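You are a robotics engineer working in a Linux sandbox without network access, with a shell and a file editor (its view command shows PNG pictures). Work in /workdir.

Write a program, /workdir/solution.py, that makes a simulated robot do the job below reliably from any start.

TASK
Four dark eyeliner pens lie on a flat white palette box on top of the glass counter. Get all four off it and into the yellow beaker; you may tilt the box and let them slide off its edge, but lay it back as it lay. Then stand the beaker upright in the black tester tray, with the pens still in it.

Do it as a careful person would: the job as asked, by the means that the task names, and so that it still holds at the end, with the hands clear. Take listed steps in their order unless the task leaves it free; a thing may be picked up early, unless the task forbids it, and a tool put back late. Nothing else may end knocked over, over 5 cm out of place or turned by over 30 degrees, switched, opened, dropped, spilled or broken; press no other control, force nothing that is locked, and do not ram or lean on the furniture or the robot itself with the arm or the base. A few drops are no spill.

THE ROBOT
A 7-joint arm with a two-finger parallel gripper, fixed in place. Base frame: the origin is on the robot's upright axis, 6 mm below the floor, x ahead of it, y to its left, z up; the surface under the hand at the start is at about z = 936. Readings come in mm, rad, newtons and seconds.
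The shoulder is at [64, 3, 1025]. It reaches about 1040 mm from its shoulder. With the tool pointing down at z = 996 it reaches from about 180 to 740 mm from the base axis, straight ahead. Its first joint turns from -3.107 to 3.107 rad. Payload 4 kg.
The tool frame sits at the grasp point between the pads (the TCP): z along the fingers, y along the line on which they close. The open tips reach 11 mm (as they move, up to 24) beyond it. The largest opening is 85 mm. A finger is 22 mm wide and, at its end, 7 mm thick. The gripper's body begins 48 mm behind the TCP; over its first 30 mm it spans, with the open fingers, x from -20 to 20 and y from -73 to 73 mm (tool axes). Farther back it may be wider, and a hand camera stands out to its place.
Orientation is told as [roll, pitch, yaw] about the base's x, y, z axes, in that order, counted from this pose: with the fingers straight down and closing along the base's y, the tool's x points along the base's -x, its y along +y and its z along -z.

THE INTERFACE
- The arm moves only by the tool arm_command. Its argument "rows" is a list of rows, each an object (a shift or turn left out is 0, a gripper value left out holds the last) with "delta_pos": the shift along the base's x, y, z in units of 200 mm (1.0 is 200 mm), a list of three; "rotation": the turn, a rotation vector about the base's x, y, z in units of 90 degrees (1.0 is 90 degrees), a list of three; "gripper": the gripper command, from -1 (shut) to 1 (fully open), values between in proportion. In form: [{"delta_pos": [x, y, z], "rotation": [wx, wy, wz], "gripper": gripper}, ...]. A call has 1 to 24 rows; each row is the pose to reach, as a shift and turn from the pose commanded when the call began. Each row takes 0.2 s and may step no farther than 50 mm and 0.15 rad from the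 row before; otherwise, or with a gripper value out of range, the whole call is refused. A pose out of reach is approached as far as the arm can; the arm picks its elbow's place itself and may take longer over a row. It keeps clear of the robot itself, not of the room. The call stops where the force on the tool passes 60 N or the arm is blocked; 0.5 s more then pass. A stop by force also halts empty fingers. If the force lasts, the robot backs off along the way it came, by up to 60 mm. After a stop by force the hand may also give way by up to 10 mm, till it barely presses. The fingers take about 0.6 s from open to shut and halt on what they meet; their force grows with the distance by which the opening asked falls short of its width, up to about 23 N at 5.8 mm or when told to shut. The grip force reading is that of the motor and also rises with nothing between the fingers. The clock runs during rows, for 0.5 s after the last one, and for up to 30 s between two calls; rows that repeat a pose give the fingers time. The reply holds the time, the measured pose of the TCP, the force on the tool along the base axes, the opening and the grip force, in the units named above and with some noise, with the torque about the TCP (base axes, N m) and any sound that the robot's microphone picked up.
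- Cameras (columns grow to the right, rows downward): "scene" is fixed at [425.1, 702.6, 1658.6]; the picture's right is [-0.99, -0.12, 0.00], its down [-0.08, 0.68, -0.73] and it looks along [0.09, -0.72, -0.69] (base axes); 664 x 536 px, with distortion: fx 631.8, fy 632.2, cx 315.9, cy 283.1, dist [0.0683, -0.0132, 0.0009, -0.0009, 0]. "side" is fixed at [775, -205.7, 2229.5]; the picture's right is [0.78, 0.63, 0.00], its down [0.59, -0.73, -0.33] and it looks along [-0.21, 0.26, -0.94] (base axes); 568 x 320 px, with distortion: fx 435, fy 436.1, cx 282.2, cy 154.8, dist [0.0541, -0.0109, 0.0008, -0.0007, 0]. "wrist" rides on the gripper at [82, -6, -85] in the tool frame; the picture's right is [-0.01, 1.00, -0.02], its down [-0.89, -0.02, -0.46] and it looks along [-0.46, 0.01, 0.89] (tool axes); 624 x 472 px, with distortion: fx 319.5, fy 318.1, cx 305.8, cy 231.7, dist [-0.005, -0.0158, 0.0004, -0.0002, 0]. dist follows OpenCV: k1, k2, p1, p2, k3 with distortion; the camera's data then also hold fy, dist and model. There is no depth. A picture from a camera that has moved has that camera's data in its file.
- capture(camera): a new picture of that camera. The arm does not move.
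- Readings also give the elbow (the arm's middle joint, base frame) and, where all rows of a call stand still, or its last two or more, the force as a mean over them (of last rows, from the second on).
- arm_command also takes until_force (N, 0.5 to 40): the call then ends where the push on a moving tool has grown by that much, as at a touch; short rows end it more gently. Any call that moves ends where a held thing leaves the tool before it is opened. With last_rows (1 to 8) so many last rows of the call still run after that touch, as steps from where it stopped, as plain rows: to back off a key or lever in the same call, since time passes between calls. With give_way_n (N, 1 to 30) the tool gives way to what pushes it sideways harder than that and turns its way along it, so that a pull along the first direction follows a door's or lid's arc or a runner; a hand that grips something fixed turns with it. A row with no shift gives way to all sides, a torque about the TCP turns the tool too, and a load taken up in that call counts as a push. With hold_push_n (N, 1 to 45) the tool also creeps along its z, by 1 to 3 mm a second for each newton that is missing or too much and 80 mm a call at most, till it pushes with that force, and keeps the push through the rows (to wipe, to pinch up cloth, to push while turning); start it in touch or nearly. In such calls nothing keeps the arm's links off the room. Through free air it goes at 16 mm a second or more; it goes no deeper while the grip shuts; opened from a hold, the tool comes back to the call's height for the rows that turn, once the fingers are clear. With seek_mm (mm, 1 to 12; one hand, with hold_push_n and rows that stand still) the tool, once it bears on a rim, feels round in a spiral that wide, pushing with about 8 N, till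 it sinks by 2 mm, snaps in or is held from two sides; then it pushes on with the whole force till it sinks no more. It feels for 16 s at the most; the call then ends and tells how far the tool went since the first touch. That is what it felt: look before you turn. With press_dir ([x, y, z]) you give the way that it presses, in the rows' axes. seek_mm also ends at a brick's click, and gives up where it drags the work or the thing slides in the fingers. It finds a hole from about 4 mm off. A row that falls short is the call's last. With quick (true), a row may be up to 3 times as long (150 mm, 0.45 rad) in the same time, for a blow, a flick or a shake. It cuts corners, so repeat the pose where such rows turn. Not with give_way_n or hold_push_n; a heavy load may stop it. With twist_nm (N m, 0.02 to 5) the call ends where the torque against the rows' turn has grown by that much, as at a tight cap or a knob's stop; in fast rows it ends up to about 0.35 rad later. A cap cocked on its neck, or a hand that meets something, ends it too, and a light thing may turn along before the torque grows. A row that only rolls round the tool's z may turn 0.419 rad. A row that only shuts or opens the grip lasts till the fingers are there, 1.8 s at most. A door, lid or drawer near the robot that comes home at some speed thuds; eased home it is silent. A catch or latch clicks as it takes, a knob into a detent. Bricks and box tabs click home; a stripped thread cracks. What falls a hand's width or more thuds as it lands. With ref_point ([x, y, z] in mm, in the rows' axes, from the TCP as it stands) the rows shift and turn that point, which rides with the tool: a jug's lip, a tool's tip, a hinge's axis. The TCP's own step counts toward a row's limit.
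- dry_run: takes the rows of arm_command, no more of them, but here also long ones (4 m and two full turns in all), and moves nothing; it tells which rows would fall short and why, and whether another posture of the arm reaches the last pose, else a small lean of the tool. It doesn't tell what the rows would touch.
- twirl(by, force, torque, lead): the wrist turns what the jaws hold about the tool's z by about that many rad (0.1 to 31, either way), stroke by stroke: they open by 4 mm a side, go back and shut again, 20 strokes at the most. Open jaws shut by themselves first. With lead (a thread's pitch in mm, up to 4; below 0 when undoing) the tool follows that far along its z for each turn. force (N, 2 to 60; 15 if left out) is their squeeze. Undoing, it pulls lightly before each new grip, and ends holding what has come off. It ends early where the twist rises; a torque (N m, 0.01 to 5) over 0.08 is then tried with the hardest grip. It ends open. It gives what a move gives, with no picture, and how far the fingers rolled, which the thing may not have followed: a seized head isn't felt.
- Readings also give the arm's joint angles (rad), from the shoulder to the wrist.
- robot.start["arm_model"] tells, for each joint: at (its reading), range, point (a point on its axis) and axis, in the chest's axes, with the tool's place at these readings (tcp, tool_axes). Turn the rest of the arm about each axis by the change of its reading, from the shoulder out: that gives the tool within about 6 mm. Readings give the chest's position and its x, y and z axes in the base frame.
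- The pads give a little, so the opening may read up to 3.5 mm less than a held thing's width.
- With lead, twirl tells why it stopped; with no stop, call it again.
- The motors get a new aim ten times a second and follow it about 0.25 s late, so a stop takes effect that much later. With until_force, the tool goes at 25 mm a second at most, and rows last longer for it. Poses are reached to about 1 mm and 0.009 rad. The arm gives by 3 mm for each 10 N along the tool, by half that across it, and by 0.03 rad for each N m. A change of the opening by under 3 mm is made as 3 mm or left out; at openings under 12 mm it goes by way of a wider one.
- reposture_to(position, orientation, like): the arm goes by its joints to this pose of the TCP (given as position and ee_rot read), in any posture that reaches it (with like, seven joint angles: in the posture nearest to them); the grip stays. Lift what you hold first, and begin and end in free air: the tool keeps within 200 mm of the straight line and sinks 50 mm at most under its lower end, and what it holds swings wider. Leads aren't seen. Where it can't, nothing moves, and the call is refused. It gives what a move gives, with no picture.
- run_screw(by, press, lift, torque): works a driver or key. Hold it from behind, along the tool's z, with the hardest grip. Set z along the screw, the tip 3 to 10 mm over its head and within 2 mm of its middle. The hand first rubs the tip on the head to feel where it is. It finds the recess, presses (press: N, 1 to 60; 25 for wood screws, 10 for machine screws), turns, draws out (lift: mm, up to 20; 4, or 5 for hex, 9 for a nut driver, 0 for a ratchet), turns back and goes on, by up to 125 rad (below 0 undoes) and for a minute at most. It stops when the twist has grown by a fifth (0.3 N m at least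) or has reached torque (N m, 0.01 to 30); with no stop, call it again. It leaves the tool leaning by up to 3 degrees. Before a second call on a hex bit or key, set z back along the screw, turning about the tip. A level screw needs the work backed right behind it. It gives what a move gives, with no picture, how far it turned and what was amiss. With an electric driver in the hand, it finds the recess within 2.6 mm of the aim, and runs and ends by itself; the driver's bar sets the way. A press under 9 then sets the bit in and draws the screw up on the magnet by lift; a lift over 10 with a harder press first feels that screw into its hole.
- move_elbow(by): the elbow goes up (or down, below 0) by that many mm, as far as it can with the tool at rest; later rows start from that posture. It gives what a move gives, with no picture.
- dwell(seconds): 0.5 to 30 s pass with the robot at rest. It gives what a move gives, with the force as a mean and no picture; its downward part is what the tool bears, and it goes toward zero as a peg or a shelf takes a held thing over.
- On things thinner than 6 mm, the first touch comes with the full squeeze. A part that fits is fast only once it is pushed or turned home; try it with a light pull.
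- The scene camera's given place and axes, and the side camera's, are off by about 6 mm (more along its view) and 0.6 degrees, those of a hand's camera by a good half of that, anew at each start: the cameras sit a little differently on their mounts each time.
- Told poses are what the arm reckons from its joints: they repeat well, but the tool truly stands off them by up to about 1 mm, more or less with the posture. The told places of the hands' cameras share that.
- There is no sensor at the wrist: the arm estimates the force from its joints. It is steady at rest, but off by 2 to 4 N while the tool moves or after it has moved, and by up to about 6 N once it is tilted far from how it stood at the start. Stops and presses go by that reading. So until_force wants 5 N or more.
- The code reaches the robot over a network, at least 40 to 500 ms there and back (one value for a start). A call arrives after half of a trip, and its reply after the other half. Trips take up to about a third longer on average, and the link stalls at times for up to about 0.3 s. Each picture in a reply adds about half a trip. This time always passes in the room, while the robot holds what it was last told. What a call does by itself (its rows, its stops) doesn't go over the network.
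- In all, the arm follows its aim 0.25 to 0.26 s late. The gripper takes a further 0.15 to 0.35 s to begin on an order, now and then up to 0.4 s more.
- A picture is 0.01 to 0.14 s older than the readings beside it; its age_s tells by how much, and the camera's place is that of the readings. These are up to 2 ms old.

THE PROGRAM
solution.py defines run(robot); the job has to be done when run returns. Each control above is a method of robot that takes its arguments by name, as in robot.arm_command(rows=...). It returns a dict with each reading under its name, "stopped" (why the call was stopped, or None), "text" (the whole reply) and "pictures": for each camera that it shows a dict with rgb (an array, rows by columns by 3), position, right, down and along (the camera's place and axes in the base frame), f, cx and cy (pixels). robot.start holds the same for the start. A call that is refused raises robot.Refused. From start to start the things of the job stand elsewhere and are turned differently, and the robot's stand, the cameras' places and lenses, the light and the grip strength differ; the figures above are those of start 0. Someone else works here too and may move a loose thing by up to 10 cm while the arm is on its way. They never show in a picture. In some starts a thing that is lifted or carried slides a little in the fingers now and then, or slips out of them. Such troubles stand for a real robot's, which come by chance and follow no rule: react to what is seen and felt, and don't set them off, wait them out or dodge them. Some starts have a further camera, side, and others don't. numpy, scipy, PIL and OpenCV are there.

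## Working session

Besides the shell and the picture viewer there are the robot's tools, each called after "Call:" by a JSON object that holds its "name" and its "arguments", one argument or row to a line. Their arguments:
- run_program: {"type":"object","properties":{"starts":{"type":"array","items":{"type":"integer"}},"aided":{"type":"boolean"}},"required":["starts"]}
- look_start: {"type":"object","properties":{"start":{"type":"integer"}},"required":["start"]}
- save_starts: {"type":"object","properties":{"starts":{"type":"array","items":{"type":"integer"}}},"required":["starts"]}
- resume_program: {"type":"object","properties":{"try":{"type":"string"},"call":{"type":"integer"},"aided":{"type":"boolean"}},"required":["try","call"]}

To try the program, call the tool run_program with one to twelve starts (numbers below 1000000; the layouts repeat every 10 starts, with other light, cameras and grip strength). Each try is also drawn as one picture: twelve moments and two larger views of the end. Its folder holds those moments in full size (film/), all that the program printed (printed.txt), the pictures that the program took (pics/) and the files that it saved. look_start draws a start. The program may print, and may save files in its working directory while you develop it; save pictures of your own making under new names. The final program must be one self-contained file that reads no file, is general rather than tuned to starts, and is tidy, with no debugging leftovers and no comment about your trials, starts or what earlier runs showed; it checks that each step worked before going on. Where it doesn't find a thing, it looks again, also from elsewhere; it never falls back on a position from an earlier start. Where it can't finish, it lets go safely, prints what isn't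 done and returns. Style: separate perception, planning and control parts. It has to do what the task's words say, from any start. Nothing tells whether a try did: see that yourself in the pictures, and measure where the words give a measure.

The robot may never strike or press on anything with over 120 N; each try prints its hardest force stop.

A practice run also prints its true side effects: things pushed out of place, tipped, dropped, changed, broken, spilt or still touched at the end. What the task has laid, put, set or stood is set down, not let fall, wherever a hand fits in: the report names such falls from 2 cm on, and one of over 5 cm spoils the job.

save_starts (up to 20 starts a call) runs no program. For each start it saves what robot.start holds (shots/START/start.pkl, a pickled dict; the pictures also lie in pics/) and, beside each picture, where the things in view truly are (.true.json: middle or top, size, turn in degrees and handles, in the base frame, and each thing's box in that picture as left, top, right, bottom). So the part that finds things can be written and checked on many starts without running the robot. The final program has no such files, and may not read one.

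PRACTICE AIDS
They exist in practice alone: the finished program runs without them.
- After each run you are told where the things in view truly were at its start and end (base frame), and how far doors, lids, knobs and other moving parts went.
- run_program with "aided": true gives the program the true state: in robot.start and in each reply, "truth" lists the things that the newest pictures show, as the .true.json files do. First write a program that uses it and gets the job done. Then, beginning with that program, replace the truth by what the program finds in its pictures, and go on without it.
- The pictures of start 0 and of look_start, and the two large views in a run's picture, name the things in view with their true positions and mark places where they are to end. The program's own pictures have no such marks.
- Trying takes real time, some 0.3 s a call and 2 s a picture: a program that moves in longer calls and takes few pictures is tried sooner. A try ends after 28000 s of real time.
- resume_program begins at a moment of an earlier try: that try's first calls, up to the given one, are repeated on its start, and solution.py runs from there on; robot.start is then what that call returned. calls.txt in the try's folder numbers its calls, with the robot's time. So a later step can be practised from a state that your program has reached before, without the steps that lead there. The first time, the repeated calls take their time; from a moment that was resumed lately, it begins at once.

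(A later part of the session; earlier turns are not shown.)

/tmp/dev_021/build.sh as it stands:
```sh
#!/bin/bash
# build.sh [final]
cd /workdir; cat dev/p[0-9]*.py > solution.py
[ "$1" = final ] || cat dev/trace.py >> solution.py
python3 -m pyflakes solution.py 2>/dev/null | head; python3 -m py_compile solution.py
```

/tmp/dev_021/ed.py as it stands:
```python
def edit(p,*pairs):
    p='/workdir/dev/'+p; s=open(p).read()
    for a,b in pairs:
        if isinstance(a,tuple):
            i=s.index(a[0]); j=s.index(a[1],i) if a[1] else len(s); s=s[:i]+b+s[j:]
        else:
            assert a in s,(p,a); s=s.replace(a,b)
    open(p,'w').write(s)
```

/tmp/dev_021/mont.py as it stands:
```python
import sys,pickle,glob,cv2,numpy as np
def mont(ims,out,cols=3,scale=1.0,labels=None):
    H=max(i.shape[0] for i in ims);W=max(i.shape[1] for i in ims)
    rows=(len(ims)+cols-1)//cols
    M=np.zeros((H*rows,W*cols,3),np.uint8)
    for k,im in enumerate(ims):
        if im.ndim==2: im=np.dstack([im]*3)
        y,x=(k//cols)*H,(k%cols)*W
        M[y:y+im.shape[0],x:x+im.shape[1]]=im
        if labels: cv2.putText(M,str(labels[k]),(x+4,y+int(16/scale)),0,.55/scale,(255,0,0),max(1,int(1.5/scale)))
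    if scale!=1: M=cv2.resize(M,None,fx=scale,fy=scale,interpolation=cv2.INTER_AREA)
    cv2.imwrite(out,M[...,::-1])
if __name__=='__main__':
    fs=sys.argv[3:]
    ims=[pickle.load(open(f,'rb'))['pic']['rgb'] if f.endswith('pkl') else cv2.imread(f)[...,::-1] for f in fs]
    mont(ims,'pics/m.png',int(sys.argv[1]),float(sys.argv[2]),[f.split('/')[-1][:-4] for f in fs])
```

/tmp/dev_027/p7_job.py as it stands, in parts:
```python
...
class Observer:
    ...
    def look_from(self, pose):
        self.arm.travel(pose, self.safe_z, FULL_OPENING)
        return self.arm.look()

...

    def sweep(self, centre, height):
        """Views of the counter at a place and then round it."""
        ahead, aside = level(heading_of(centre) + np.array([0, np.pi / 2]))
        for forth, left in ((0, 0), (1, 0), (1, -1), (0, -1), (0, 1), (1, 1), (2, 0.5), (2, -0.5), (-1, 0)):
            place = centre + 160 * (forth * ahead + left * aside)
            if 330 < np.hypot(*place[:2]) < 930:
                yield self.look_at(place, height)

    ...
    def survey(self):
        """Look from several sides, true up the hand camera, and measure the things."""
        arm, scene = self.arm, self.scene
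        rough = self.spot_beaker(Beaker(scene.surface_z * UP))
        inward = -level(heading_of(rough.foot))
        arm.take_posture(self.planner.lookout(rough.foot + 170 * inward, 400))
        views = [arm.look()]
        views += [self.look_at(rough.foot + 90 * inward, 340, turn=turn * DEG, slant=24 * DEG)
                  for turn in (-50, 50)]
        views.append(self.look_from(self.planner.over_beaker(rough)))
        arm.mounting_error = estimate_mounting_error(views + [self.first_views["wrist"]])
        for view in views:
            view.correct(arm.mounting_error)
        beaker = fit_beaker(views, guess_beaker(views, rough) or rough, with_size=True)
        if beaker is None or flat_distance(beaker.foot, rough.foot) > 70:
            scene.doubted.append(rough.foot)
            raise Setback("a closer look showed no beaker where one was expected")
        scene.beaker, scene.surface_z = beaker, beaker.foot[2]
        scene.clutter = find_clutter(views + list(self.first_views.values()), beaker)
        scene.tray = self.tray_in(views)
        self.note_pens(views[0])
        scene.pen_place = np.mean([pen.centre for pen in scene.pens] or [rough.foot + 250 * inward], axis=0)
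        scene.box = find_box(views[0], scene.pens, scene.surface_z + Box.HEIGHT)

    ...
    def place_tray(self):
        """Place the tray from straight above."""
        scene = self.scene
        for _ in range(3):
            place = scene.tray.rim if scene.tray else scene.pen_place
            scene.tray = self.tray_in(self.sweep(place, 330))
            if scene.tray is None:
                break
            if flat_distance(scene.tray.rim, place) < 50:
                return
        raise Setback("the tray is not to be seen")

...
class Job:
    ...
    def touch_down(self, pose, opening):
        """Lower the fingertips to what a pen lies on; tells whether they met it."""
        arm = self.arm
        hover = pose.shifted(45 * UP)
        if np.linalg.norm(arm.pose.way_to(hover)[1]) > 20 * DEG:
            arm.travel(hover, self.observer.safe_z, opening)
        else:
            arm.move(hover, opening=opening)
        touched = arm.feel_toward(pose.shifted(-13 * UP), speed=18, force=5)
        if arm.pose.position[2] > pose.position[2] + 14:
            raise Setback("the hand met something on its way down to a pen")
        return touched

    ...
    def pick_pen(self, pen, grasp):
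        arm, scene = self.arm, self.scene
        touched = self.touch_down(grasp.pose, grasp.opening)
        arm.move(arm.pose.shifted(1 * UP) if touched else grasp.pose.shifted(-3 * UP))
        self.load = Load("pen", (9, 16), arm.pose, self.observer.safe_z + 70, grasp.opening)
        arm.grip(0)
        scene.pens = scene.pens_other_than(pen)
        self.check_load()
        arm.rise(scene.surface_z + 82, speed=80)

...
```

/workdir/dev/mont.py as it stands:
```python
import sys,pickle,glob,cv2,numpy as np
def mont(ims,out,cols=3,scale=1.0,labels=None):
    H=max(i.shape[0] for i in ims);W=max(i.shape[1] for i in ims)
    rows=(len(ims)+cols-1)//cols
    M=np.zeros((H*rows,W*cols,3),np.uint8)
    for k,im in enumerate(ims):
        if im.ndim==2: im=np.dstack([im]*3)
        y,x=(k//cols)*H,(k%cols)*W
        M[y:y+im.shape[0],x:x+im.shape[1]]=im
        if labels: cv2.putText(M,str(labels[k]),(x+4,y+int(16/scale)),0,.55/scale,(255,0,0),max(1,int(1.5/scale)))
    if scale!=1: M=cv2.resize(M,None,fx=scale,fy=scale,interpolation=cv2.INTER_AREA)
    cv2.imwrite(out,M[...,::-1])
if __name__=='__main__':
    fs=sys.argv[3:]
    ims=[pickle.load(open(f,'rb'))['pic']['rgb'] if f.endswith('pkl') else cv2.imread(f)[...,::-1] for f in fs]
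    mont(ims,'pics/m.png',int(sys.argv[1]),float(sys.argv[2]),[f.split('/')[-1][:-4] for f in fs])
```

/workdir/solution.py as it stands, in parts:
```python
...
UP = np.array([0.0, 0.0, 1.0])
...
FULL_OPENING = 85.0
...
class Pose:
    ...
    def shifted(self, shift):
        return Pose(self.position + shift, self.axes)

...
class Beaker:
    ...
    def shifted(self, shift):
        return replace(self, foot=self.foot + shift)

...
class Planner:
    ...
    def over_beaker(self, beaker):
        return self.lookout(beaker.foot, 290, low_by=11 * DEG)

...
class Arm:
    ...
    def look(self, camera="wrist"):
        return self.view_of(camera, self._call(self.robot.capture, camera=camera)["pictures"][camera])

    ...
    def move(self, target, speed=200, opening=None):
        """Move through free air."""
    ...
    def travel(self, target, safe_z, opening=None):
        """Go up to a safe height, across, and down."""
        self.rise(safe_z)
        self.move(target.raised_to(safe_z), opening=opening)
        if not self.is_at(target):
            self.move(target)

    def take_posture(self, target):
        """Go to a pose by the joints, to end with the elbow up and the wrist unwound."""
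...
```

```bash
cd /workdir; python3 - <<'E'
exec(open('/workdir/dev/ed.py').read())
edit('p7_job.py',
('pose.shifted(-13 * UP), speed=18, force=5)','pose.shifted(-13 * UP), speed=18, force=6)'),
('arm.move(arm.pose.shifted(1 * UP) if touched','arm.move(arm.pose.shifted(1.3 * UP) if touched'),
('''    def sweep(self, centre, height):''','''    def look_down_on(self, beaker):
        """A view from straight above the beaker, where the arm also returns to its usual posture."""
        pose = self.planner.over_beaker(beaker)
        self.arm.travel(pose, self.safe_z, FULL_OPENING)
        self.arm.take_posture(pose)
        return self.arm.look()

    def sweep(self, centre, height):'''),
('views.append(self.look_from(self.planner.over_beaker(rough)))','views.append(self.look_down_on(rough))'),
('''        arm, scene = self.arm, self.scene
        for _ in range(3):
            known = scene.beaker
            pose = self.planner.over_beaker(known)
            arm.travel(pose, self.safe_z, FULL_OPENING)
            arm.take_posture(pose)
            view = arm.look()
''','''        scene = self.scene
        for _ in range(3):
            known = scene.beaker
            view = self.look_down_on(known)
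'''))
E
dev/build.sh final; diff solution.py /tmp/solution_027.py; md5sum solution.py
```

```text
1369,1375d1368
<     def look_down_on(self, beaker):
<         """A view from straight above the beaker, where the arm also returns to its usual posture."""
<         pose = self.planner.over_beaker(beaker)
<         self.arm.travel(pose, self.safe_z, FULL_OPENING)
<         self.arm.take_posture(pose)
<         return self.arm.look()
< 
1407c1400
<         views.append(self.look_down_on(rough))
---
>         views.append(self.look_from(self.planner.over_beaker(rough)))
1424c1417
<         scene = self.scene
---
>         arm, scene = self.arm, self.scene
1427c1420,1423
<             view = self.look_down_on(known)
---
>             pose = self.planner.over_beaker(known)
>             arm.travel(pose, self.safe_z, FULL_OPENING)
>             arm.take_posture(pose)
>             view = arm.look()
1678c1674
<         touched = arm.feel_toward(pose.shifted(-13 * UP), speed=18, force=6)
---
>         touched = arm.feel_toward(pose.shifted(-13 * UP), speed=18, force=5)
1697c1693
<         arm.move(arm.pose.shifted(1.3 * UP) if touched else grasp.pose.shifted(-3 * UP))
---
>         arm.move(arm.pose.shifted(1 * UP) if touched else grasp.pose.shifted(-3 * UP))
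cd7fd60955909d02f7d4126cc9d2308b  solution.py
```

Call:
{"name": "run_program", "arguments": {
  "starts": [173,174,175,176,177,178,179,180,181,182]
}}

```text
start 173: the program ran to its end; ended at 263 s after 135 calls; force stops 0; side effects: none; picture: runs/029_start173/film.png
truly, at the start (base frame, mm): eyeliner middle [367.0, 155.0, 958.0], turned -133.0 degrees; staff beaker middle [681.0, 279.0, 980.0], turned 12.0 degrees; eyeliner middle [394.0, 183.0, 958.0], turned -133.0 degrees; eyeliner middle [420.0, 212.0, 957.0], turned -133.0 degrees; eyeliner middle [446.0, 240.0, 956.0], turned -133.0 degrees; tester tray top [574.0, 83.0, 937.0], turned -115.0 degrees; eyeshadow palette box middle [402.0, 201.0, 942.0], turned -133.0 degrees; price gun trigger middle [406.0, 445.0, 952.0], turned to -0.0 degrees (shut 0.0, open 16.0); eyeshadow palette box middle [503.0, 149.0, 904.0], turned -133.0 degrees; price gun middle [383.0, 480.0, 991.0], turned -57.0 degrees; black tester tray middle [574.0, 83.0, 947.0], turned -115.0 degrees; eyeshadow palette box middle [625.0, 281.0, 903.0], turned -133.0 degrees
truly, at the end (base frame, mm): eyeliner middle [587.0, 100.0, 999.0], turned 121.0 degrees; staff beaker middle [575.0, 83.0, 984.0], turned -4.0 degrees; eyeliner middle [575.0, 106.0, 998.0], turned 81.0 degrees; eyeliner middle [585.0, 86.0, 996.0], turned 119.0 degrees; eyeliner middle [580.0, 73.0, 995.0], turned 164.0 degrees; black tester tray middle [574.0, 83.0, 947.0], turned -115.0 degrees; eyeshadow palette box middle [503.0, 149.0, 904.0], turned -133.0 degrees; emery board middle [690.0, 27.0, 934.0], turned -120.0 degrees; emery board middle [688.0, 3.0, 936.0], turned -105.0 degrees; emery board middle [706.0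, 13.0, 934.0], turned -122.0 degrees; eyeshadow palette box middle [402.0, 201.0, 942.0], turned -133.0 degrees; emery board middle [709.0, -3.0, 936.0], turned -108.0 degrees; emery board middle [719.0, 13.0, 938.0], turned -133.0 degrees; emery board middle [722.0, -1.0, 934.0], turned -125.0 degrees; emery board middle [726.0, -14.0, 941.0], turned -102.0 degrees; emery board middle [727.0, -14.0, 936.0], turned -110.0 degrees
truly, parts that move: price gun trigger turns from 0 (shut) to 16 (open) degrees: -0 at the start, -0 to -0 on the way, -0 at the end; brush drawer slides from 0 (shut) to 304 (open) mm: 0 at the start, 0 to 0 on the way, 0 at the end
Setback: the pen is not between the fingers.
Done: the pens are in the beaker, and the beaker stands in the tray.

start 174: the program ran to its end; ended at 237 s after 121 calls; force stops 0; side effects: none; picture: runs/029_start174/film.png
truly, at the start (base frame, mm): eyeliner middle [418.0, 116.0, 947.0], turned -141.0 degrees; staff beaker middle [748.0, 146.0, 968.0], turned 113.0 degrees; eyeliner middle [446.0, 139.0, 946.0], turned -141.0 degrees; eyeliner middle [474.0, 162.0, 946.0], turned -141.0 degrees; eyeliner middle [502.0, 185.0, 945.0], turned -141.0 degrees; tester tray top [618.0, 47.0, 927.0], turned -136.0 degrees; eyeshadow palette box middle [458.0, 153.0, 932.0], turned -141.0 degrees; eyeshadow palette box middle [549.0, 83.0, 893.0], turned -141.0 degrees; black tester tray middle [618.0, 47.0, 937.0], turned -136.0 degrees
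truly, at the end (base frame, mm): eyeliner middle [613.0, 62.0, 985.0], turned 88.0 degrees; staff beaker middle [618.0, 46.0, 972.0], turned 105.0 degrees; eyeliner middle [628.0, 61.0, 986.0], turned 108.0 degrees; eyeliner middle [632.0, 45.0, 986.0], turned 112.0 degrees; eyeliner middle [631.0, 32.0, 988.0], turned 144.0 degrees; tester tray top [618.0, 47.0, 927.0], turned -136.0 degrees; black tester tray middle [618.0, 47.0, 937.0], turned -136.0 degrees; eyeshadow palette box middle [549.0, 83.0, 893.0], turned -141.0 degrees; eyeshadow palette box middle [458.0, 153.0, 932.0], turned -141.0 degrees; emery board middle [726.0, -25.0, 924.0], turned -127.0 degrees; emery board middle [716.0, -88.0, 926.0], turned -113.0 degrees; emery board middle [736.0, -79.0, 924.0], turned -130.0 degrees; emery board middle [749.0, -82.0, 928.0], turned -141.0 degrees; emery board middle [737.0, -96.0, 926.0], turned -116.0 degrees; emery board middle [750.0, -96.0, 924.0], turned -133.0 degrees; eyeshadow palette box middle [693.0, 197.0, 893.0], turned -141.0 degrees
truly, parts that move: price gun trigger turns from 0 (shut) to 16 (open) degrees: -0 at the start, -0 to -0 on the way, -0 at the end; brush drawer slides from 0 (shut) to 304 (open) mm: 0 at the start, 0 to 0 on the way, 0 at the end
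Done: the pens are in the beaker, and the beaker stands in the tray.

start 175: the program ran to its end; ended at 242 s after 121 calls; force stops 0; side effects: none; picture: runs/029_start175/film.png
truly, at the start (base frame, mm): eyeliner middle [420.0, 134.0, 954.0], turned -141.0 degrees; staff beaker middle [730.0, 174.0, 979.0], turned 82.0 degrees; eyeliner middle [448.0, 157.0, 953.0], turned -141.0 degrees; eyeliner middle [477.0, 180.0, 953.0], turned -141.0 degrees; eyeliner middle [509.0, 206.0, 952.0], turned -141.0 degrees; tester tray top [606.0, 35.0, 934.0], turned -126.0 degrees; eyeshadow palette box middle [458.0, 174.0, 939.0], turned -141.0 degrees; black tester tray middle [606.0, 35.0, 943.0], turned -126.0 degrees; eyeshadow palette box middle [552.0, 105.0, 901.0], turned -141.0 degrees; emery board middle [687.0, -36.0, 931.0], turned 47.0 degrees
truly, at the end (base frame, mm): eyeliner middle [603.0, 32.0, 989.0], turned 86.0 degrees; staff beaker middle [605.0, 35.0, 983.0], turned 72.0 degrees; eyeliner middle [593.0, 39.0, 988.0], turned 109.0 degrees; eyeliner middle [622.0, 25.0, 991.0], turned 98.0 degrees; eyeliner middle [612.0, 42.0, 989.0], turned 150.0 degrees; black tester tray middle [606.0, 35.0, 943.0], turned -126.0 degrees; emery board middle [687.0, -36.0, 931.0], turned 47.0 degrees; eyeshadow palette box middle [552.0, 105.0, 901.0], turned -141.0 degrees; emery board middle [717.0, -46.0, 931.0], turned -125.0 degrees; emery board middle [715.0, -66.0, 933.0], turned -113.0 degrees; eyeshadow palette box middle [458.0, 174.0, 939.0], turned -141.0 degrees; emery board middle [735.0, -75.0, 933.0], turned -116.0 degrees; emery board middle [747.0, -61.0, 935.0], turned -141.0 degrees; emery board middle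 [748.0, -75.0, 931.0], turned -133.0 degrees; emery board middle [751.0, -89.0, 938.0], turned -110.0 degrees; emery board middle [752.0, -89.0, 933.0], turned -118.0 degrees
truly, parts that move: price gun trigger turns from 0 (shut) to 16 (open) degrees: -0 at the start, -0 to -0 on the way, -0 at the end; brush drawer slides from 0 (shut) to 304 (open) mm: 0 at the start, 0 to 0 on the way, 0 at the end
Done: the pens are in the beaker, and the beaker stands in the tray.

start 176: the program ran to its end; ended at 276 s after 122 calls; force stops 0; side effects: none; picture: runs/029_start176/film.png
truly, at the start (base frame, mm): eyeliner middle [375.0, 187.0, 953.0], turned -132.0 degrees; staff beaker middle [632.0, 305.0, 976.0], turned 37.0 degrees; eyeliner middle [401.0, 216.0, 953.0], turned -132.0 degrees; eyeliner middle [426.0, 245.0, 952.0], turned -132.0 degrees; eyeliner middle [452.0, 274.0, 952.0], turned -132.0 degrees; tester tray top [582.0, 158.0, 932.0], turned -127.0 degrees; eyeshadow palette box middle [409.0, 234.0, 937.0], turned -132.0 degrees; price gun trigger middle [360.0, 486.0, 947.0], turned to -0.0 degrees (shut 0.0, open 16.0); price gun middle [368.0, 528.0, 986.0], turned -101.0 degrees; eyeshadow palette box middle [510.0, 185.0, 899.0], turned -132.0 degrees; brush drawer middle [221.0, 470.0, 797.0], slid to 0.0 (shut 0.0, open 304.0)
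truly, at the end (base frame, mm): eyeliner middle [571.0, 174.0, 993.0], turned 111.0 degrees; staff beaker middle [582.0, 158.0, 980.0], turned 27.0 degrees; eyeliner middle [589.0, 142.0, 995.0], turned 114.0 degrees; eyeliner middle [586.0, 178.0, 993.0], turned 73.0 degrees; eyeliner middle [596.0, 166.0, 993.0], turned 119.0 degrees; tester tray top [582.0, 158.0, 932.0], turned -127.0 degrees; black tester tray middle [582.0, 158.0, 942.0], turned -127.0 degrees; eyeshadow palette box middle [510.0, 185.0, 899.0], turned -132.0 degrees; eyeshadow palette box middle [409.0, 234.0, 937.0], turned -132.0 degrees; emery board middle [675.0, 58.0, 929.0], turned -107.0 degrees; emery board middle [702.0, 82.0, 929.0], turned -107.0 degrees; emery board middle [698.0, 44.0, 931.0], turned -104.0 degrees; emery board middle [729.0, 54.0, 934.0], turned -131.0 degrees; emery board middle [719.0, 38.0, 931.0], turned -106.0 degrees; emery board middle [732.0, 40.0, 929.0], turned -124.0 degrees; eyeshadow palette box middle [629.0, 320.0, 898.0], turned -132.0 degrees
truly, parts that move: price gun trigger turns from 0 (shut) to 16 (open) degrees: -0 at the start, -0 to -0 on the way, -0 at the end; brush drawer slides from 0 (shut) to 304 (open) mm: 0 at the start, 0 to 0 on the way, 0 at the end
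Done: the pens are in the beaker, and the beaker stands in the tray.

start 177: the program ran to its end; ended at 342 s after 162 calls; force stops 0; side effects: none; picture: runs/029_start177/film.png
truly, at the start (base frame, mm): eyeliner middle [397.0, 126.0, 958.0], turned -137.0 degrees; staff beaker middle [659.0, 226.0, 978.0], turned 28.0 degrees; eyeliner middle [422.0, 149.0, 957.0], turned -137.0 degrees; eyeliner middle [448.0, 172.0, 957.0], turned -137.0 degrees; eyeliner middle [473.0, 196.0, 956.0], turned -137.0 degrees; tester tray top [586.0, 41.0, 938.0], turned -133.0 degrees; black tester tray middle [586.0, 41.0, 948.0], turned -133.0 degrees; eyeshadow palette box middle [435.0, 161.0, 943.0], turned -137.0 degrees; eyeshadow palette box middle [537.0, 93.0, 906.0], turned -137.0 degrees; emery board middle [710.0, -68.0, 938.0], turned -110.0 degrees; nail sticker sheet middle [682.0, -170.0, 935.0], its own corners [[675.0, -134.0, 934.0], [646.0, -164.0, 934.0], [688.0, -206.0, 934.0], [718.0, -176.0, 934.0]], 100% lying open; emery board middle [714.0, -43.0, 935.0], turned -124.0 degrees; emery board middle [729.0, -59.0, 935.0], turned -127.0 degrees; emery board middle [731.0, -75.0, 938.0], turned -112.0 degrees; emery board middle [743.0, -60.0, 940.0], turned -137.0 degrees; emery board middle [748.0, -88.0, 943.0], turned -107.0 degrees
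truly, at the end (base frame, mm): eyeliner middle [590.0, 25.0, 999.0], turned -37.0 degrees; staff beaker middle [585.0, 40.0, 982.0], turned 13.0 degrees; eyeliner middle [597.0, 53.0, 998.0], turned 100.0 degrees; eyeliner middle [582.0, 49.0, 994.0], turned 36.0 degrees; eyeliner middle [573.0, 60.0, 1000.0], turned 102.0 degrees; tester tray top [586.0, 41.0, 938.0], turned -133.0 degrees; black tester tray middle [586.0, 41.0, 948.0], turned -133.0 degrees; eyeshadow palette box middle [537.0, 93.0, 906.0], turned -137.0 degrees; eyeshadow palette box middle [435.0, 161.0, 943.0], turned -137.0 degrees; emery board middle [714.0, -43.0, 935.0], turned -124.0 degrees; emery board middle [710.0, -68.0, 938.0], turned -110.0 degrees; emery board middle [729.0, -59.0, 935.0], turned -127.0 degrees; emery board middle [731.0, -75.0, 938.0], turned -112.0 degrees; emery board middle [743.0, -60.0, 940.0], turned -137.0 degrees; emery board middle [744.0, -74.0, 935.0], turned -130.0 degrees; emery board middle [748.0, -88.0, 943.0], turned -107.0 degrees
truly, parts that move: price gun trigger turns from 0 (shut) to 16 (open) degrees: -0 at the start, -0 to -0 on the way, -0 at the end; brush drawer slides from 0 (shut) to 304 (open) mm: 0 at the start, 0 to 0 on the way, 0 at the end
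Setback: a closer look showed no pen where one was expected.
Setback: the arm stopped in row 5: the held thing left the tool.
Setback: the arm stopped in row 6: the held thing left the tool.
Done: the pens are in the beaker, and the beaker stands in the tray.

start 178: the program ran to its end; ended at 228 s after 120 calls; force stops 0; side effects: none; picture: runs/029_start178/film.png
truly, at the start (base frame, mm): eyeliner middle [445.0, 194.0, 961.0], turned -138.0 degrees; staff beaker middle [759.0, 277.0, 988.0], turned 57.0 degrees; eyeliner middle [471.0, 218.0, 961.0], turned -138.0 degrees; eyeliner middle [497.0, 242.0, 960.0], turned -138.0 degrees; eyeliner middle [524.0, 266.0, 960.0], turned -138.0 degrees; tester tray top [656.0, 87.0, 942.0], turned -109.0 degrees; eyeshadow palette box middle [484.0, 231.0, 947.0], turned -138.0 degrees; black tester tray middle [656.0, 87.0, 952.0], turned -109.0 degrees; eyeshadow palette box middle [584.0, 164.0, 908.0], turned -138.0 degrees
truly, at the end (base frame, mm): eyeliner middle [651.0, 64.0, 1004.0], turned 102.0 degrees; staff beaker middle [656.0, 88.0, 992.0], turned 44.0 degrees; eyeliner middle [653.0, 87.0, 1003.0], turned 108.0 degrees; eyeliner middle [676.0, 75.0, 1004.0], turned 102.0 degrees; eyeliner middle [665.0, 93.0, 1001.0], turned 102.0 degrees; black tester tray middle [656.0, 87.0, 952.0], turned -109.0 degrees; emery board middle [760.0, 27.0, 939.0], turned -125.0 degrees; eyeshadow palette box middle [584.0, 164.0, 908.0], turned -138.0 degrees; emery board middle [756.0, 1.0, 941.0], turned -110.0 degrees; emery board middle [774.0, 11.0, 939.0], turned -127.0 degrees; emery board middle [776.0, -6.0, 941.0], turned -113.0 degrees; emery board middle [788.0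, 9.0, 943.0], turned -138.0 degrees; emery board middle [789.0, -5.0, 939.0], turned -130.0 degrees; emery board middle [794.0, -20.0, 946.0], turned -107.0 degrees; emery board middle [794.0, -19.0, 941.0], turned -115.0 degrees; emery board middle [807.0, -4.0, 943.0], turned -140.0 degrees
truly, parts that move: price gun trigger turns from 0 (shut) to 16 (open) degrees: -0 at the start, -0 to -0 on the way, -0 at the end; brush drawer slides from 0 (shut) to 304 (open) mm: 0 at the start, 0 to 0 on the way, 0 at the end
Done: the pens are in the beaker, and the beaker stands in the tray.

start 179: the program ran to its end; ended at 242 s after 119 calls; force stops 0; side effects: none; picture: runs/029_start179/film.png
truly, at the start (base frame, mm): eyeliner middle [463.0, 142.0, 949.0], turned -137.0 degrees; staff beaker middle [815.0, 227.0, 969.0], turned 65.0 degrees; eyeliner middle [491.0, 168.0, 948.0], turned -137.0 degrees; eyeliner middle [519.0, 195.0, 948.0], turned -137.0 degrees; eyeliner middle [547.0, 221.0, 947.0], turned -137.0 degrees; tester tray top [682.0, 67.0, 928.0], turned -104.0 degrees
truly, at the end (base frame, mm): eyeliner middle [678.0, 79.0, 989.0], turned 104.0 degrees; staff beaker middle [685.0, 68.0, 972.0], turned 56.0 degrees; eyeliner middle [700.0, 56.0, 989.0], turned 93.0 degrees; eyeliner middle [692.0, 67.0, 986.0], turned 178.0 degrees; eyeliner middle [691.0, 83.0, 989.0], turned 100.0 degrees; black tester tray middle [682.0, 67.0, 938.0], turned -104.0 degrees; eyeshadow palette box middle [597.0, 127.0, 895.0], turned -137.0 degrees; emery board middle [777.0, -6.0, 925.0], turned -123.0 degrees; emery board middle [773.0, -31.0, 927.0], turned -109.0 degrees; emery board middle [791.0, -22.0, 925.0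], turned -126.0 degrees; emery board middle [794.0, -38.0, 927.0], turned -111.0 degrees; emery board middle [805.0, -23.0, 929.0], turned -136.0 degrees; eyeshadow palette box middle [501.0, 186.0, 933.0], turned -137.0 degrees; emery board middle [807.0, -37.0, 925.0], turned -129.0 degrees; emery board middle [811.0, -51.0, 932.0], turned -106.0 degrees; emery board middle [812.0, -50.0, 927.0], turned -114.0 degrees
truly, parts that move: price gun trigger turns from 0 (shut) to 16 (open) degrees: -0 at the start, -0 to -0 on the way, -0 at the end; brush drawer slides from 0 (shut) to 304 (open) mm: 0 at the start, 0 to 0 on the way, 0 at the end
Done: the pens are in the beaker, and the beaker stands in the tray.

start 180: the program ran to its end; ended at 298 s after 133 calls; force stops 0; side effects: none; picture: runs/029_start180/film.png
truly, at the start (base frame, mm): eyeliner middle [424.0, 133.0, 959.0], turned -142.0 degrees; staff beaker middle [714.0, 255.0, 983.0], turned -30.0 degrees; eyeliner middle [451.0, 154.0, 959.0], turned -142.0 degrees; eyeliner middle [477.0, 175.0, 958.0], turned -142.0 degrees; eyeliner middle [504.0, 196.0, 958.0], turned -142.0 degrees; tester tray top [609.0, 19.0, 940.0], turned -128.0 degrees; eyeshadow palette box middle [465.0, 164.0, 945.0], turned -142.0 degrees; price gun middle [518.0, 391.0, 994.0], turned -84.0 degrees; price gun trigger middle [522.0, 349.0, 955.0], turned to -0.0 degrees (shut 0.0, open 16.0); brush drawer middle [328.0, 418.0, 806.0], slid to 0.0 (shut 0.0, open 304.0); separated polish bottle middle [384.0, 635.0, 974.0], turned -52.0 degrees
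truly, at the end (base frame, mm): eyeliner middle [616.0, 39.0, 1000.0], turned 91.0 degrees; staff beaker middle [611.0, 19.0, 986.0], turned -48.0 degrees; eyeliner middle [615.0, 25.0, 996.0], turned 116.0 degrees; eyeliner middle [626.0, 15.0, 1000.0], turned 115.0 degrees; eyeliner middle [624.0, 1.0, 1001.0], turned 145.0 degrees; black tester tray middle [609.0, 19.0, 950.0], turned -128.0 degrees; eyeshadow palette box middle [563.0, 88.0, 907.0], turned -142.0 degrees; emery board middle [718.0, -51.0, 938.0], turned -135.0 degrees; eyeshadow palette box middle [465.0, 164.0, 945.0], turned -142.0 degrees; emery board middle [725.0, -84.0, 940.0], turned -114.0 degrees; emery board middle [748.0, -62.0, 938.0], turned -138.0 degrees; emery board middle [744.0, -93.0, 940.0], turned -116.0 degrees; emery board middle [757.0, -80.0, 942.0], turned -141.0 degrees; emery board middle [758.0, -94.0, 938.0], turned -134.0 degrees; emery board middle [760.0, -108.0, 944.0], turned -111.0 degrees; emery board middle [761.0, -107.0, 940.0], turned -119.0 degrees
truly, parts that move: price gun trigger turns from 0 (shut) to 16 (open) degrees: -0 at the start, -0 to -0 on the way, -0 at the end; brush drawer slides from 0 (shut) to 304 (open) mm: 0 at the start, 0 to 0 on the way, 0 at the end
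Setback: the pen is not between the fingers.
Done: the pens are in the beaker, and the beaker stands in the tray.

start 181: the program ran to its end; ended at 250 s after 135 calls; force stops 0; side effects: none; picture: runs/029_start181/film.png
truly, at the start (base frame, mm): eyeliner middle [450.0, 137.0, 949.0], turned -139.0 degrees; staff beaker middle [700.0, 325.0, 973.0], turned 165.0 degrees; eyeliner middle [477.0, 160.0, 948.0], turned -139.0 degrees; eyeliner middle [504.0, 184.0, 948.0], turned -139.0 degrees; eyeliner middle [531.0, 207.0, 947.0], turned -139.0 degrees; tester tray top [651.0, 27.0, 929.0], turned -133.0 degrees; eyeshadow palette box middle [490.0, 172.0, 934.0], turned -139.0 degrees; eyeshadow palette box middle [588.0, 104.0, 895.0], turned -139.0 degrees; black tester tray middle [651.0, 27.0, 939.0], turned -133.0 degrees
truly, at the end (base frame, mm): eyeliner middle [667.0, 27.0, 990.0], turned 94.0 degrees; staff beaker middle [652.0, 27.0, 976.0], turned 137.0 degrees; eyeliner middle [643.0, 3.0, 992.0], turned 101.0 degrees; eyeliner middle [635.0, 26.0, 989.0], turned 68.0 degrees; eyeliner middle [657.0, 15.0, 988.0], turned 119.0 degrees; tester tray top [651.0, 27.0, 929.0], turned -133.0 degrees; black tester tray middle [651.0, 27.0, 939.0], turned -133.0 degrees; eyeshadow palette box middle [588.0, 104.0, 895.0], turned -139.0 degrees; emery board middle [760.0, -38.0, 926.0], turned -126.0 degrees; emery board middle [755.0, -64.0, 928.0], turned -112.0 degrees; emery board middle [774.0, -55.0, 926.0], turned -129.0 degrees; emery board middle [776.0, -71.0, 928.0], turned -114.0 degrees; emery board middle [788.0, -56.0, 930.0], turned -139.0 degrees; eyeshadow palette box middle [490.0, 172.0, 934.0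], turned -139.0 degrees; emery board middle [789.0, -70.0, 926.0], turned -132.0 degrees; emery board middle [793.0, -86.0, 932.0], turned -109.0 degrees
truly, parts that move: price gun trigger turns from 0 (shut) to 16 (open) degrees: -0 at the start, -0 to -0 on the way, -0 at the end; brush drawer slides from 0 (shut) to 304 (open) mm: 0 at the start, 0 to 0 on the way, 0 at the end
Setback: the arm stopped in row 6: the held thing left the tool.
Done: the pens are in the beaker, and the beaker stands in the tray.

start 182: the program ran to its end; ended at 245 s after 119 calls; force stops 0; side effects: none; picture: runs/029_start182/film.png
truly, at the start (base frame, mm): eyeliner middle [394.0, 262.0, 947.0], turned -128.0 degrees; staff beaker middle [662.0, 408.0, 970.0], turned -71.0 degrees; eyeliner middle [417.0, 290.0, 946.0], turned -128.0 degrees; eyeliner middle [439.0, 319.0, 946.0], turned -128.0 degrees; eyeliner middle [461.0, 347.0, 945.0], turned -128.0 degrees; tester tray top [591.0, 207.0, 927.0], turned -117.0 degrees; eyeshadow palette box middle [423.0, 308.0, 932.0], turned -128.0 degrees; price gun middle [401.0, 561.0, 981.0], turned -61.0 degrees; price gun trigger middle [422.0, 524.0, 942.0], turned to -0.0 degrees (shut 0.0, open 16.0)
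truly, at the end (base frame, mm): eyeliner middle [584.0, 184.0, 985.0], turned 108.0 degrees; staff beaker middle [591.0, 208.0, 974.0], turned -84.0 degrees; eyeliner middle [598.0, 211.0, 981.0], turned 75.0 degrees; eyeliner middle [602.0, 200.0, 982.0], turned 161.0 degrees; eyeliner middle [599.0, 223.0, 983.0], turned 116.0 degrees; tester tray top [591.0, 207.0, 927.0], turned -117.0 degrees; black tester tray middle [591.0, 207.0, 936.0], turned -117.0 degrees; eyeshadow palette box middle [531.0, 261.0, 894.0], turned -128.0 degrees; eyeshadow palette box middle [423.0, 308.0, 932.0], turned -128.0 degrees; emery board middle [716.0, 150.0, 924.0], turned -117.0 degrees; emery board middle [728.0, 128.0, 927.0], turned -101.0 degrees; emery board middle [745.0, 141.0, 924.0], turned -118.0 degrees; emery board middle [749.0, 125.0, 927.0], turned -103.0 degrees; emery board middle [759.0, 142.0, 929.0], turned -128.0 degrees; emery board middle [762.0, 128.0, 924.0], turned -120.0 degrees; emery board middle [769.0, 114.0, 931.0], turned -98.0 degrees
truly, parts that move: price gun trigger turns from 0 (shut) to 16 (open) degrees: -0 at the start, -0 to -0 on the way, -0 at the end; brush drawer slides from 0 (shut) to 304 (open) mm: 0 at the start, 0 to 0 on the way, 0 at the end
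Done: the pens are in the beaker, and the beaker stands in the tray.
```

```bash
cd /workdir; md5sum solution.py runs/029_start173/solution.py; for s in 173 180 177 181; do echo -n "$s: "; awk '{k=substr($4,1,1); if(k=="c") printf "C "; else printf "%.1f%s ", $2-t, (k=="r"?"r":""); t=$2}' runs/029_start$s/calls.txt; echo; done; python3 dev/mont.py 5 0.45 $(for r in runs/029_*; do ls $r/pics/*_wrist.png | tail -1; done)
```

```text
cd7fd60955909d02f7d4126cc9d2308b  solution.py
cd7fd60955909d02f7d4126cc9d2308b  runs/029_start173/solution.py
173: C C 8.3r C 2.5 C 4.7 C 2.4 2.1r C 7.3 C 3.4 1.2 C 3.2 3.9 1.0 1.6 1.4 4.0 C 2.1 5.2 C 2.0 1.7 4.6 1.4 C 3.8 C 3.2 1.2 C 2.8 3.9 1.0 1.6 1.4 4.2 C 2.0 5.2 C 2.0 1.6 4.6 1.4 C 3.8 C 2.9 1.2 C 3.2 3.8 1.2 1.6 1.6 2.0 1.0 3.5 C 3.8 C 2.9 1.9 C 3.2 3.9 1.0 1.6 1.4 4.1 C 1.9 5.2 C 2.0 1.8 4.6 1.3 C 3.4 C 3.5 1.4 C 2.6 3.8 1.0 1.8 2.2 3.9 C 2.2 5.1 C 1.8 1.6 4.7 1.4 C 2.8 C 4.2 C 3.4 C C C 2.6 1.3 C 4.6 C 2.3 2.0 C 3.7 C C 5.0 C 1.2 1.6 2.2 0.9 1.9 6.0r C 1.5 C 
180: C C 7.5r C 3.0 C 4.8 C 2.9 2.1r C 7.3 C 4.5 2.3 C 3.7 4.2 1.2 2.0 1.8 4.2 C 2.6 5.7 C 2.4 2.0 4.9 1.6 C 4.3 C 3.7 C 3.4 4.1 1.3 1.9 2.1 2.3 1.5 3.3 C 4.1 C 3.6 1.5 C 3.4 3.9 1.4 2.0 1.9 4.1 C 2.6 5.6 C 2.4 1.8 5.1 1.7 C 4.1 C 3.4 1.5 C 3.2 4.2 1.3 1.9 1.7 4.3 C 2.5 5.8 C 2.5 1.9 4.9 1.7 C 4.0 C 3.7 1.4 C 3.2 4.2 1.3 1.9 1.8 4.1 C 2.4 5.7 C 2.4 2.0 4.9 1.8 C 3.2 C 3.9 C 3.8 C C C 3.3 1.5 C 5.0 C 2.4 2.4 C 3.7 C C 5.4 C 1.6 1.9 2.3 1.5 2.9 C 2.0 C 
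177: C C 9.3r C 3.0 C 5.1 C 2.8 3.1r C 7.2 C 3.8 1.4 C 3.9 4.1 1.2 2.0 1.6 4.1 C 2.3 5.5 C 2.2 1.9 4.7 1.6 C 4.2 C 3.6 1.3 C 3.5 4.2 1.2 1.9 1.6 4.3 C 2.4 5.6 C 2.2 1.8 4.9 1.6 C 3.9 C 3.5 1.3 C 3.0 2.9 C 3.8 C 3.5 1.4 C 3.2 3.9 1.2 1.7 1.6 1.5 1.9 2.2 3.6 C 3.7 C 3.4 1.4 C 3.2 4.2 1.2 1.9 1.5 4.3 C 2.4 5.6 C 2.4 1.7 4.8 1.5 C 3.8 C 3.3 1.4 C 2.9 4.0 1.2 1.9 1.6 1.9 1.8 2.1 4.1 C 2.6 C 5.5 C 3.4 1.4 C 2.9 4.1 1.1 1.8 1.6 4.5 C 2.4 5.7 C 2.9 1.8 4.8 1.5 2.1r C 2.7 C 3.9 C 3.5 C C C 3.2 1.4 C 4.9 C 2.6 2.2 C 3.1 C C 5.2 C 1.4 1.8 2.1 1.2 2.8 2.0r C 1.8 C 
181: C C 8.7r C 2.4 C 4.3 C 2.4 1.8r C 6.8 C 3.2 1.2 C 3.3 3.8 0.9 1.6 1.4 3.5 C 2.0 5.3 C 1.8 1.6 4.6 1.3 C 4.0 C 3.1 1.2 C 3.1 3.7 0.9 1.6 1.3 1.7 1.7 1.9 3.6 C 3.9 C 3.1 1.2 C 3.1 3.8 1.0 1.8 1.3 3.6 C 2.0 5.3 C 1.9 1.6 4.6 1.4 C 3.6 C 3.1 1.2 C 2.2 3.7 1.0 1.6 1.4 3.5 C 2.0 5.2 C 2.1 1.6 4.6 1.3 C 3.8 C 2.9 1.1 C 2.6 3.9 1.0 1.5 1.4 3.5 C 2.1 5.4 C 2.1 1.6 4.5 1.5 C 2.5 C 3.6 C 3.5 C C C 2.8 1.1 C 4.6 C 2.3 2.1 C 3.6 C C 5.0 C 1.1 1.6 1.9 1.0 2.3 C 1.4 C 
```

View /workdir/pics/m.png

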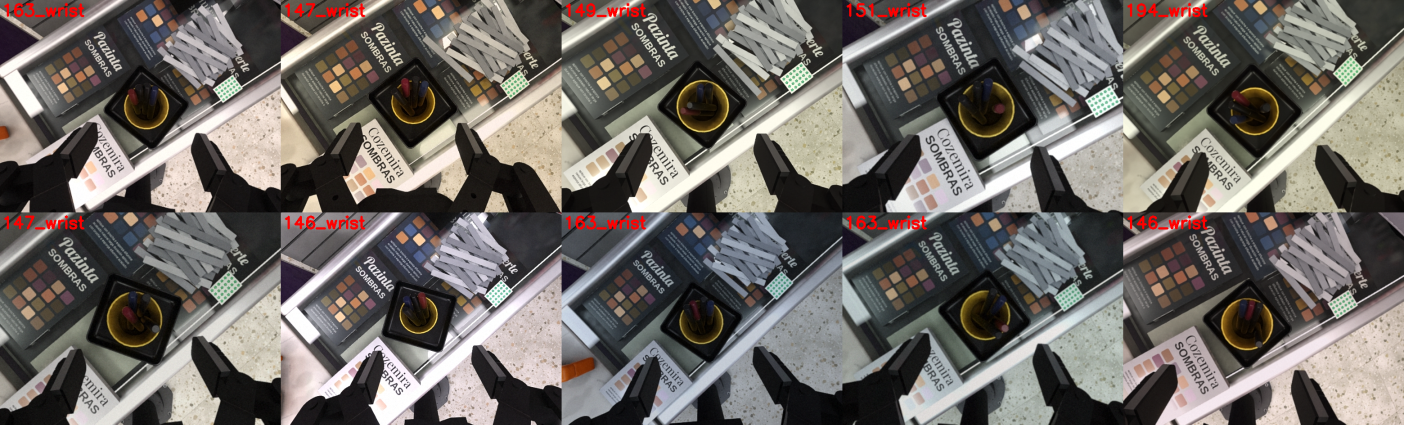

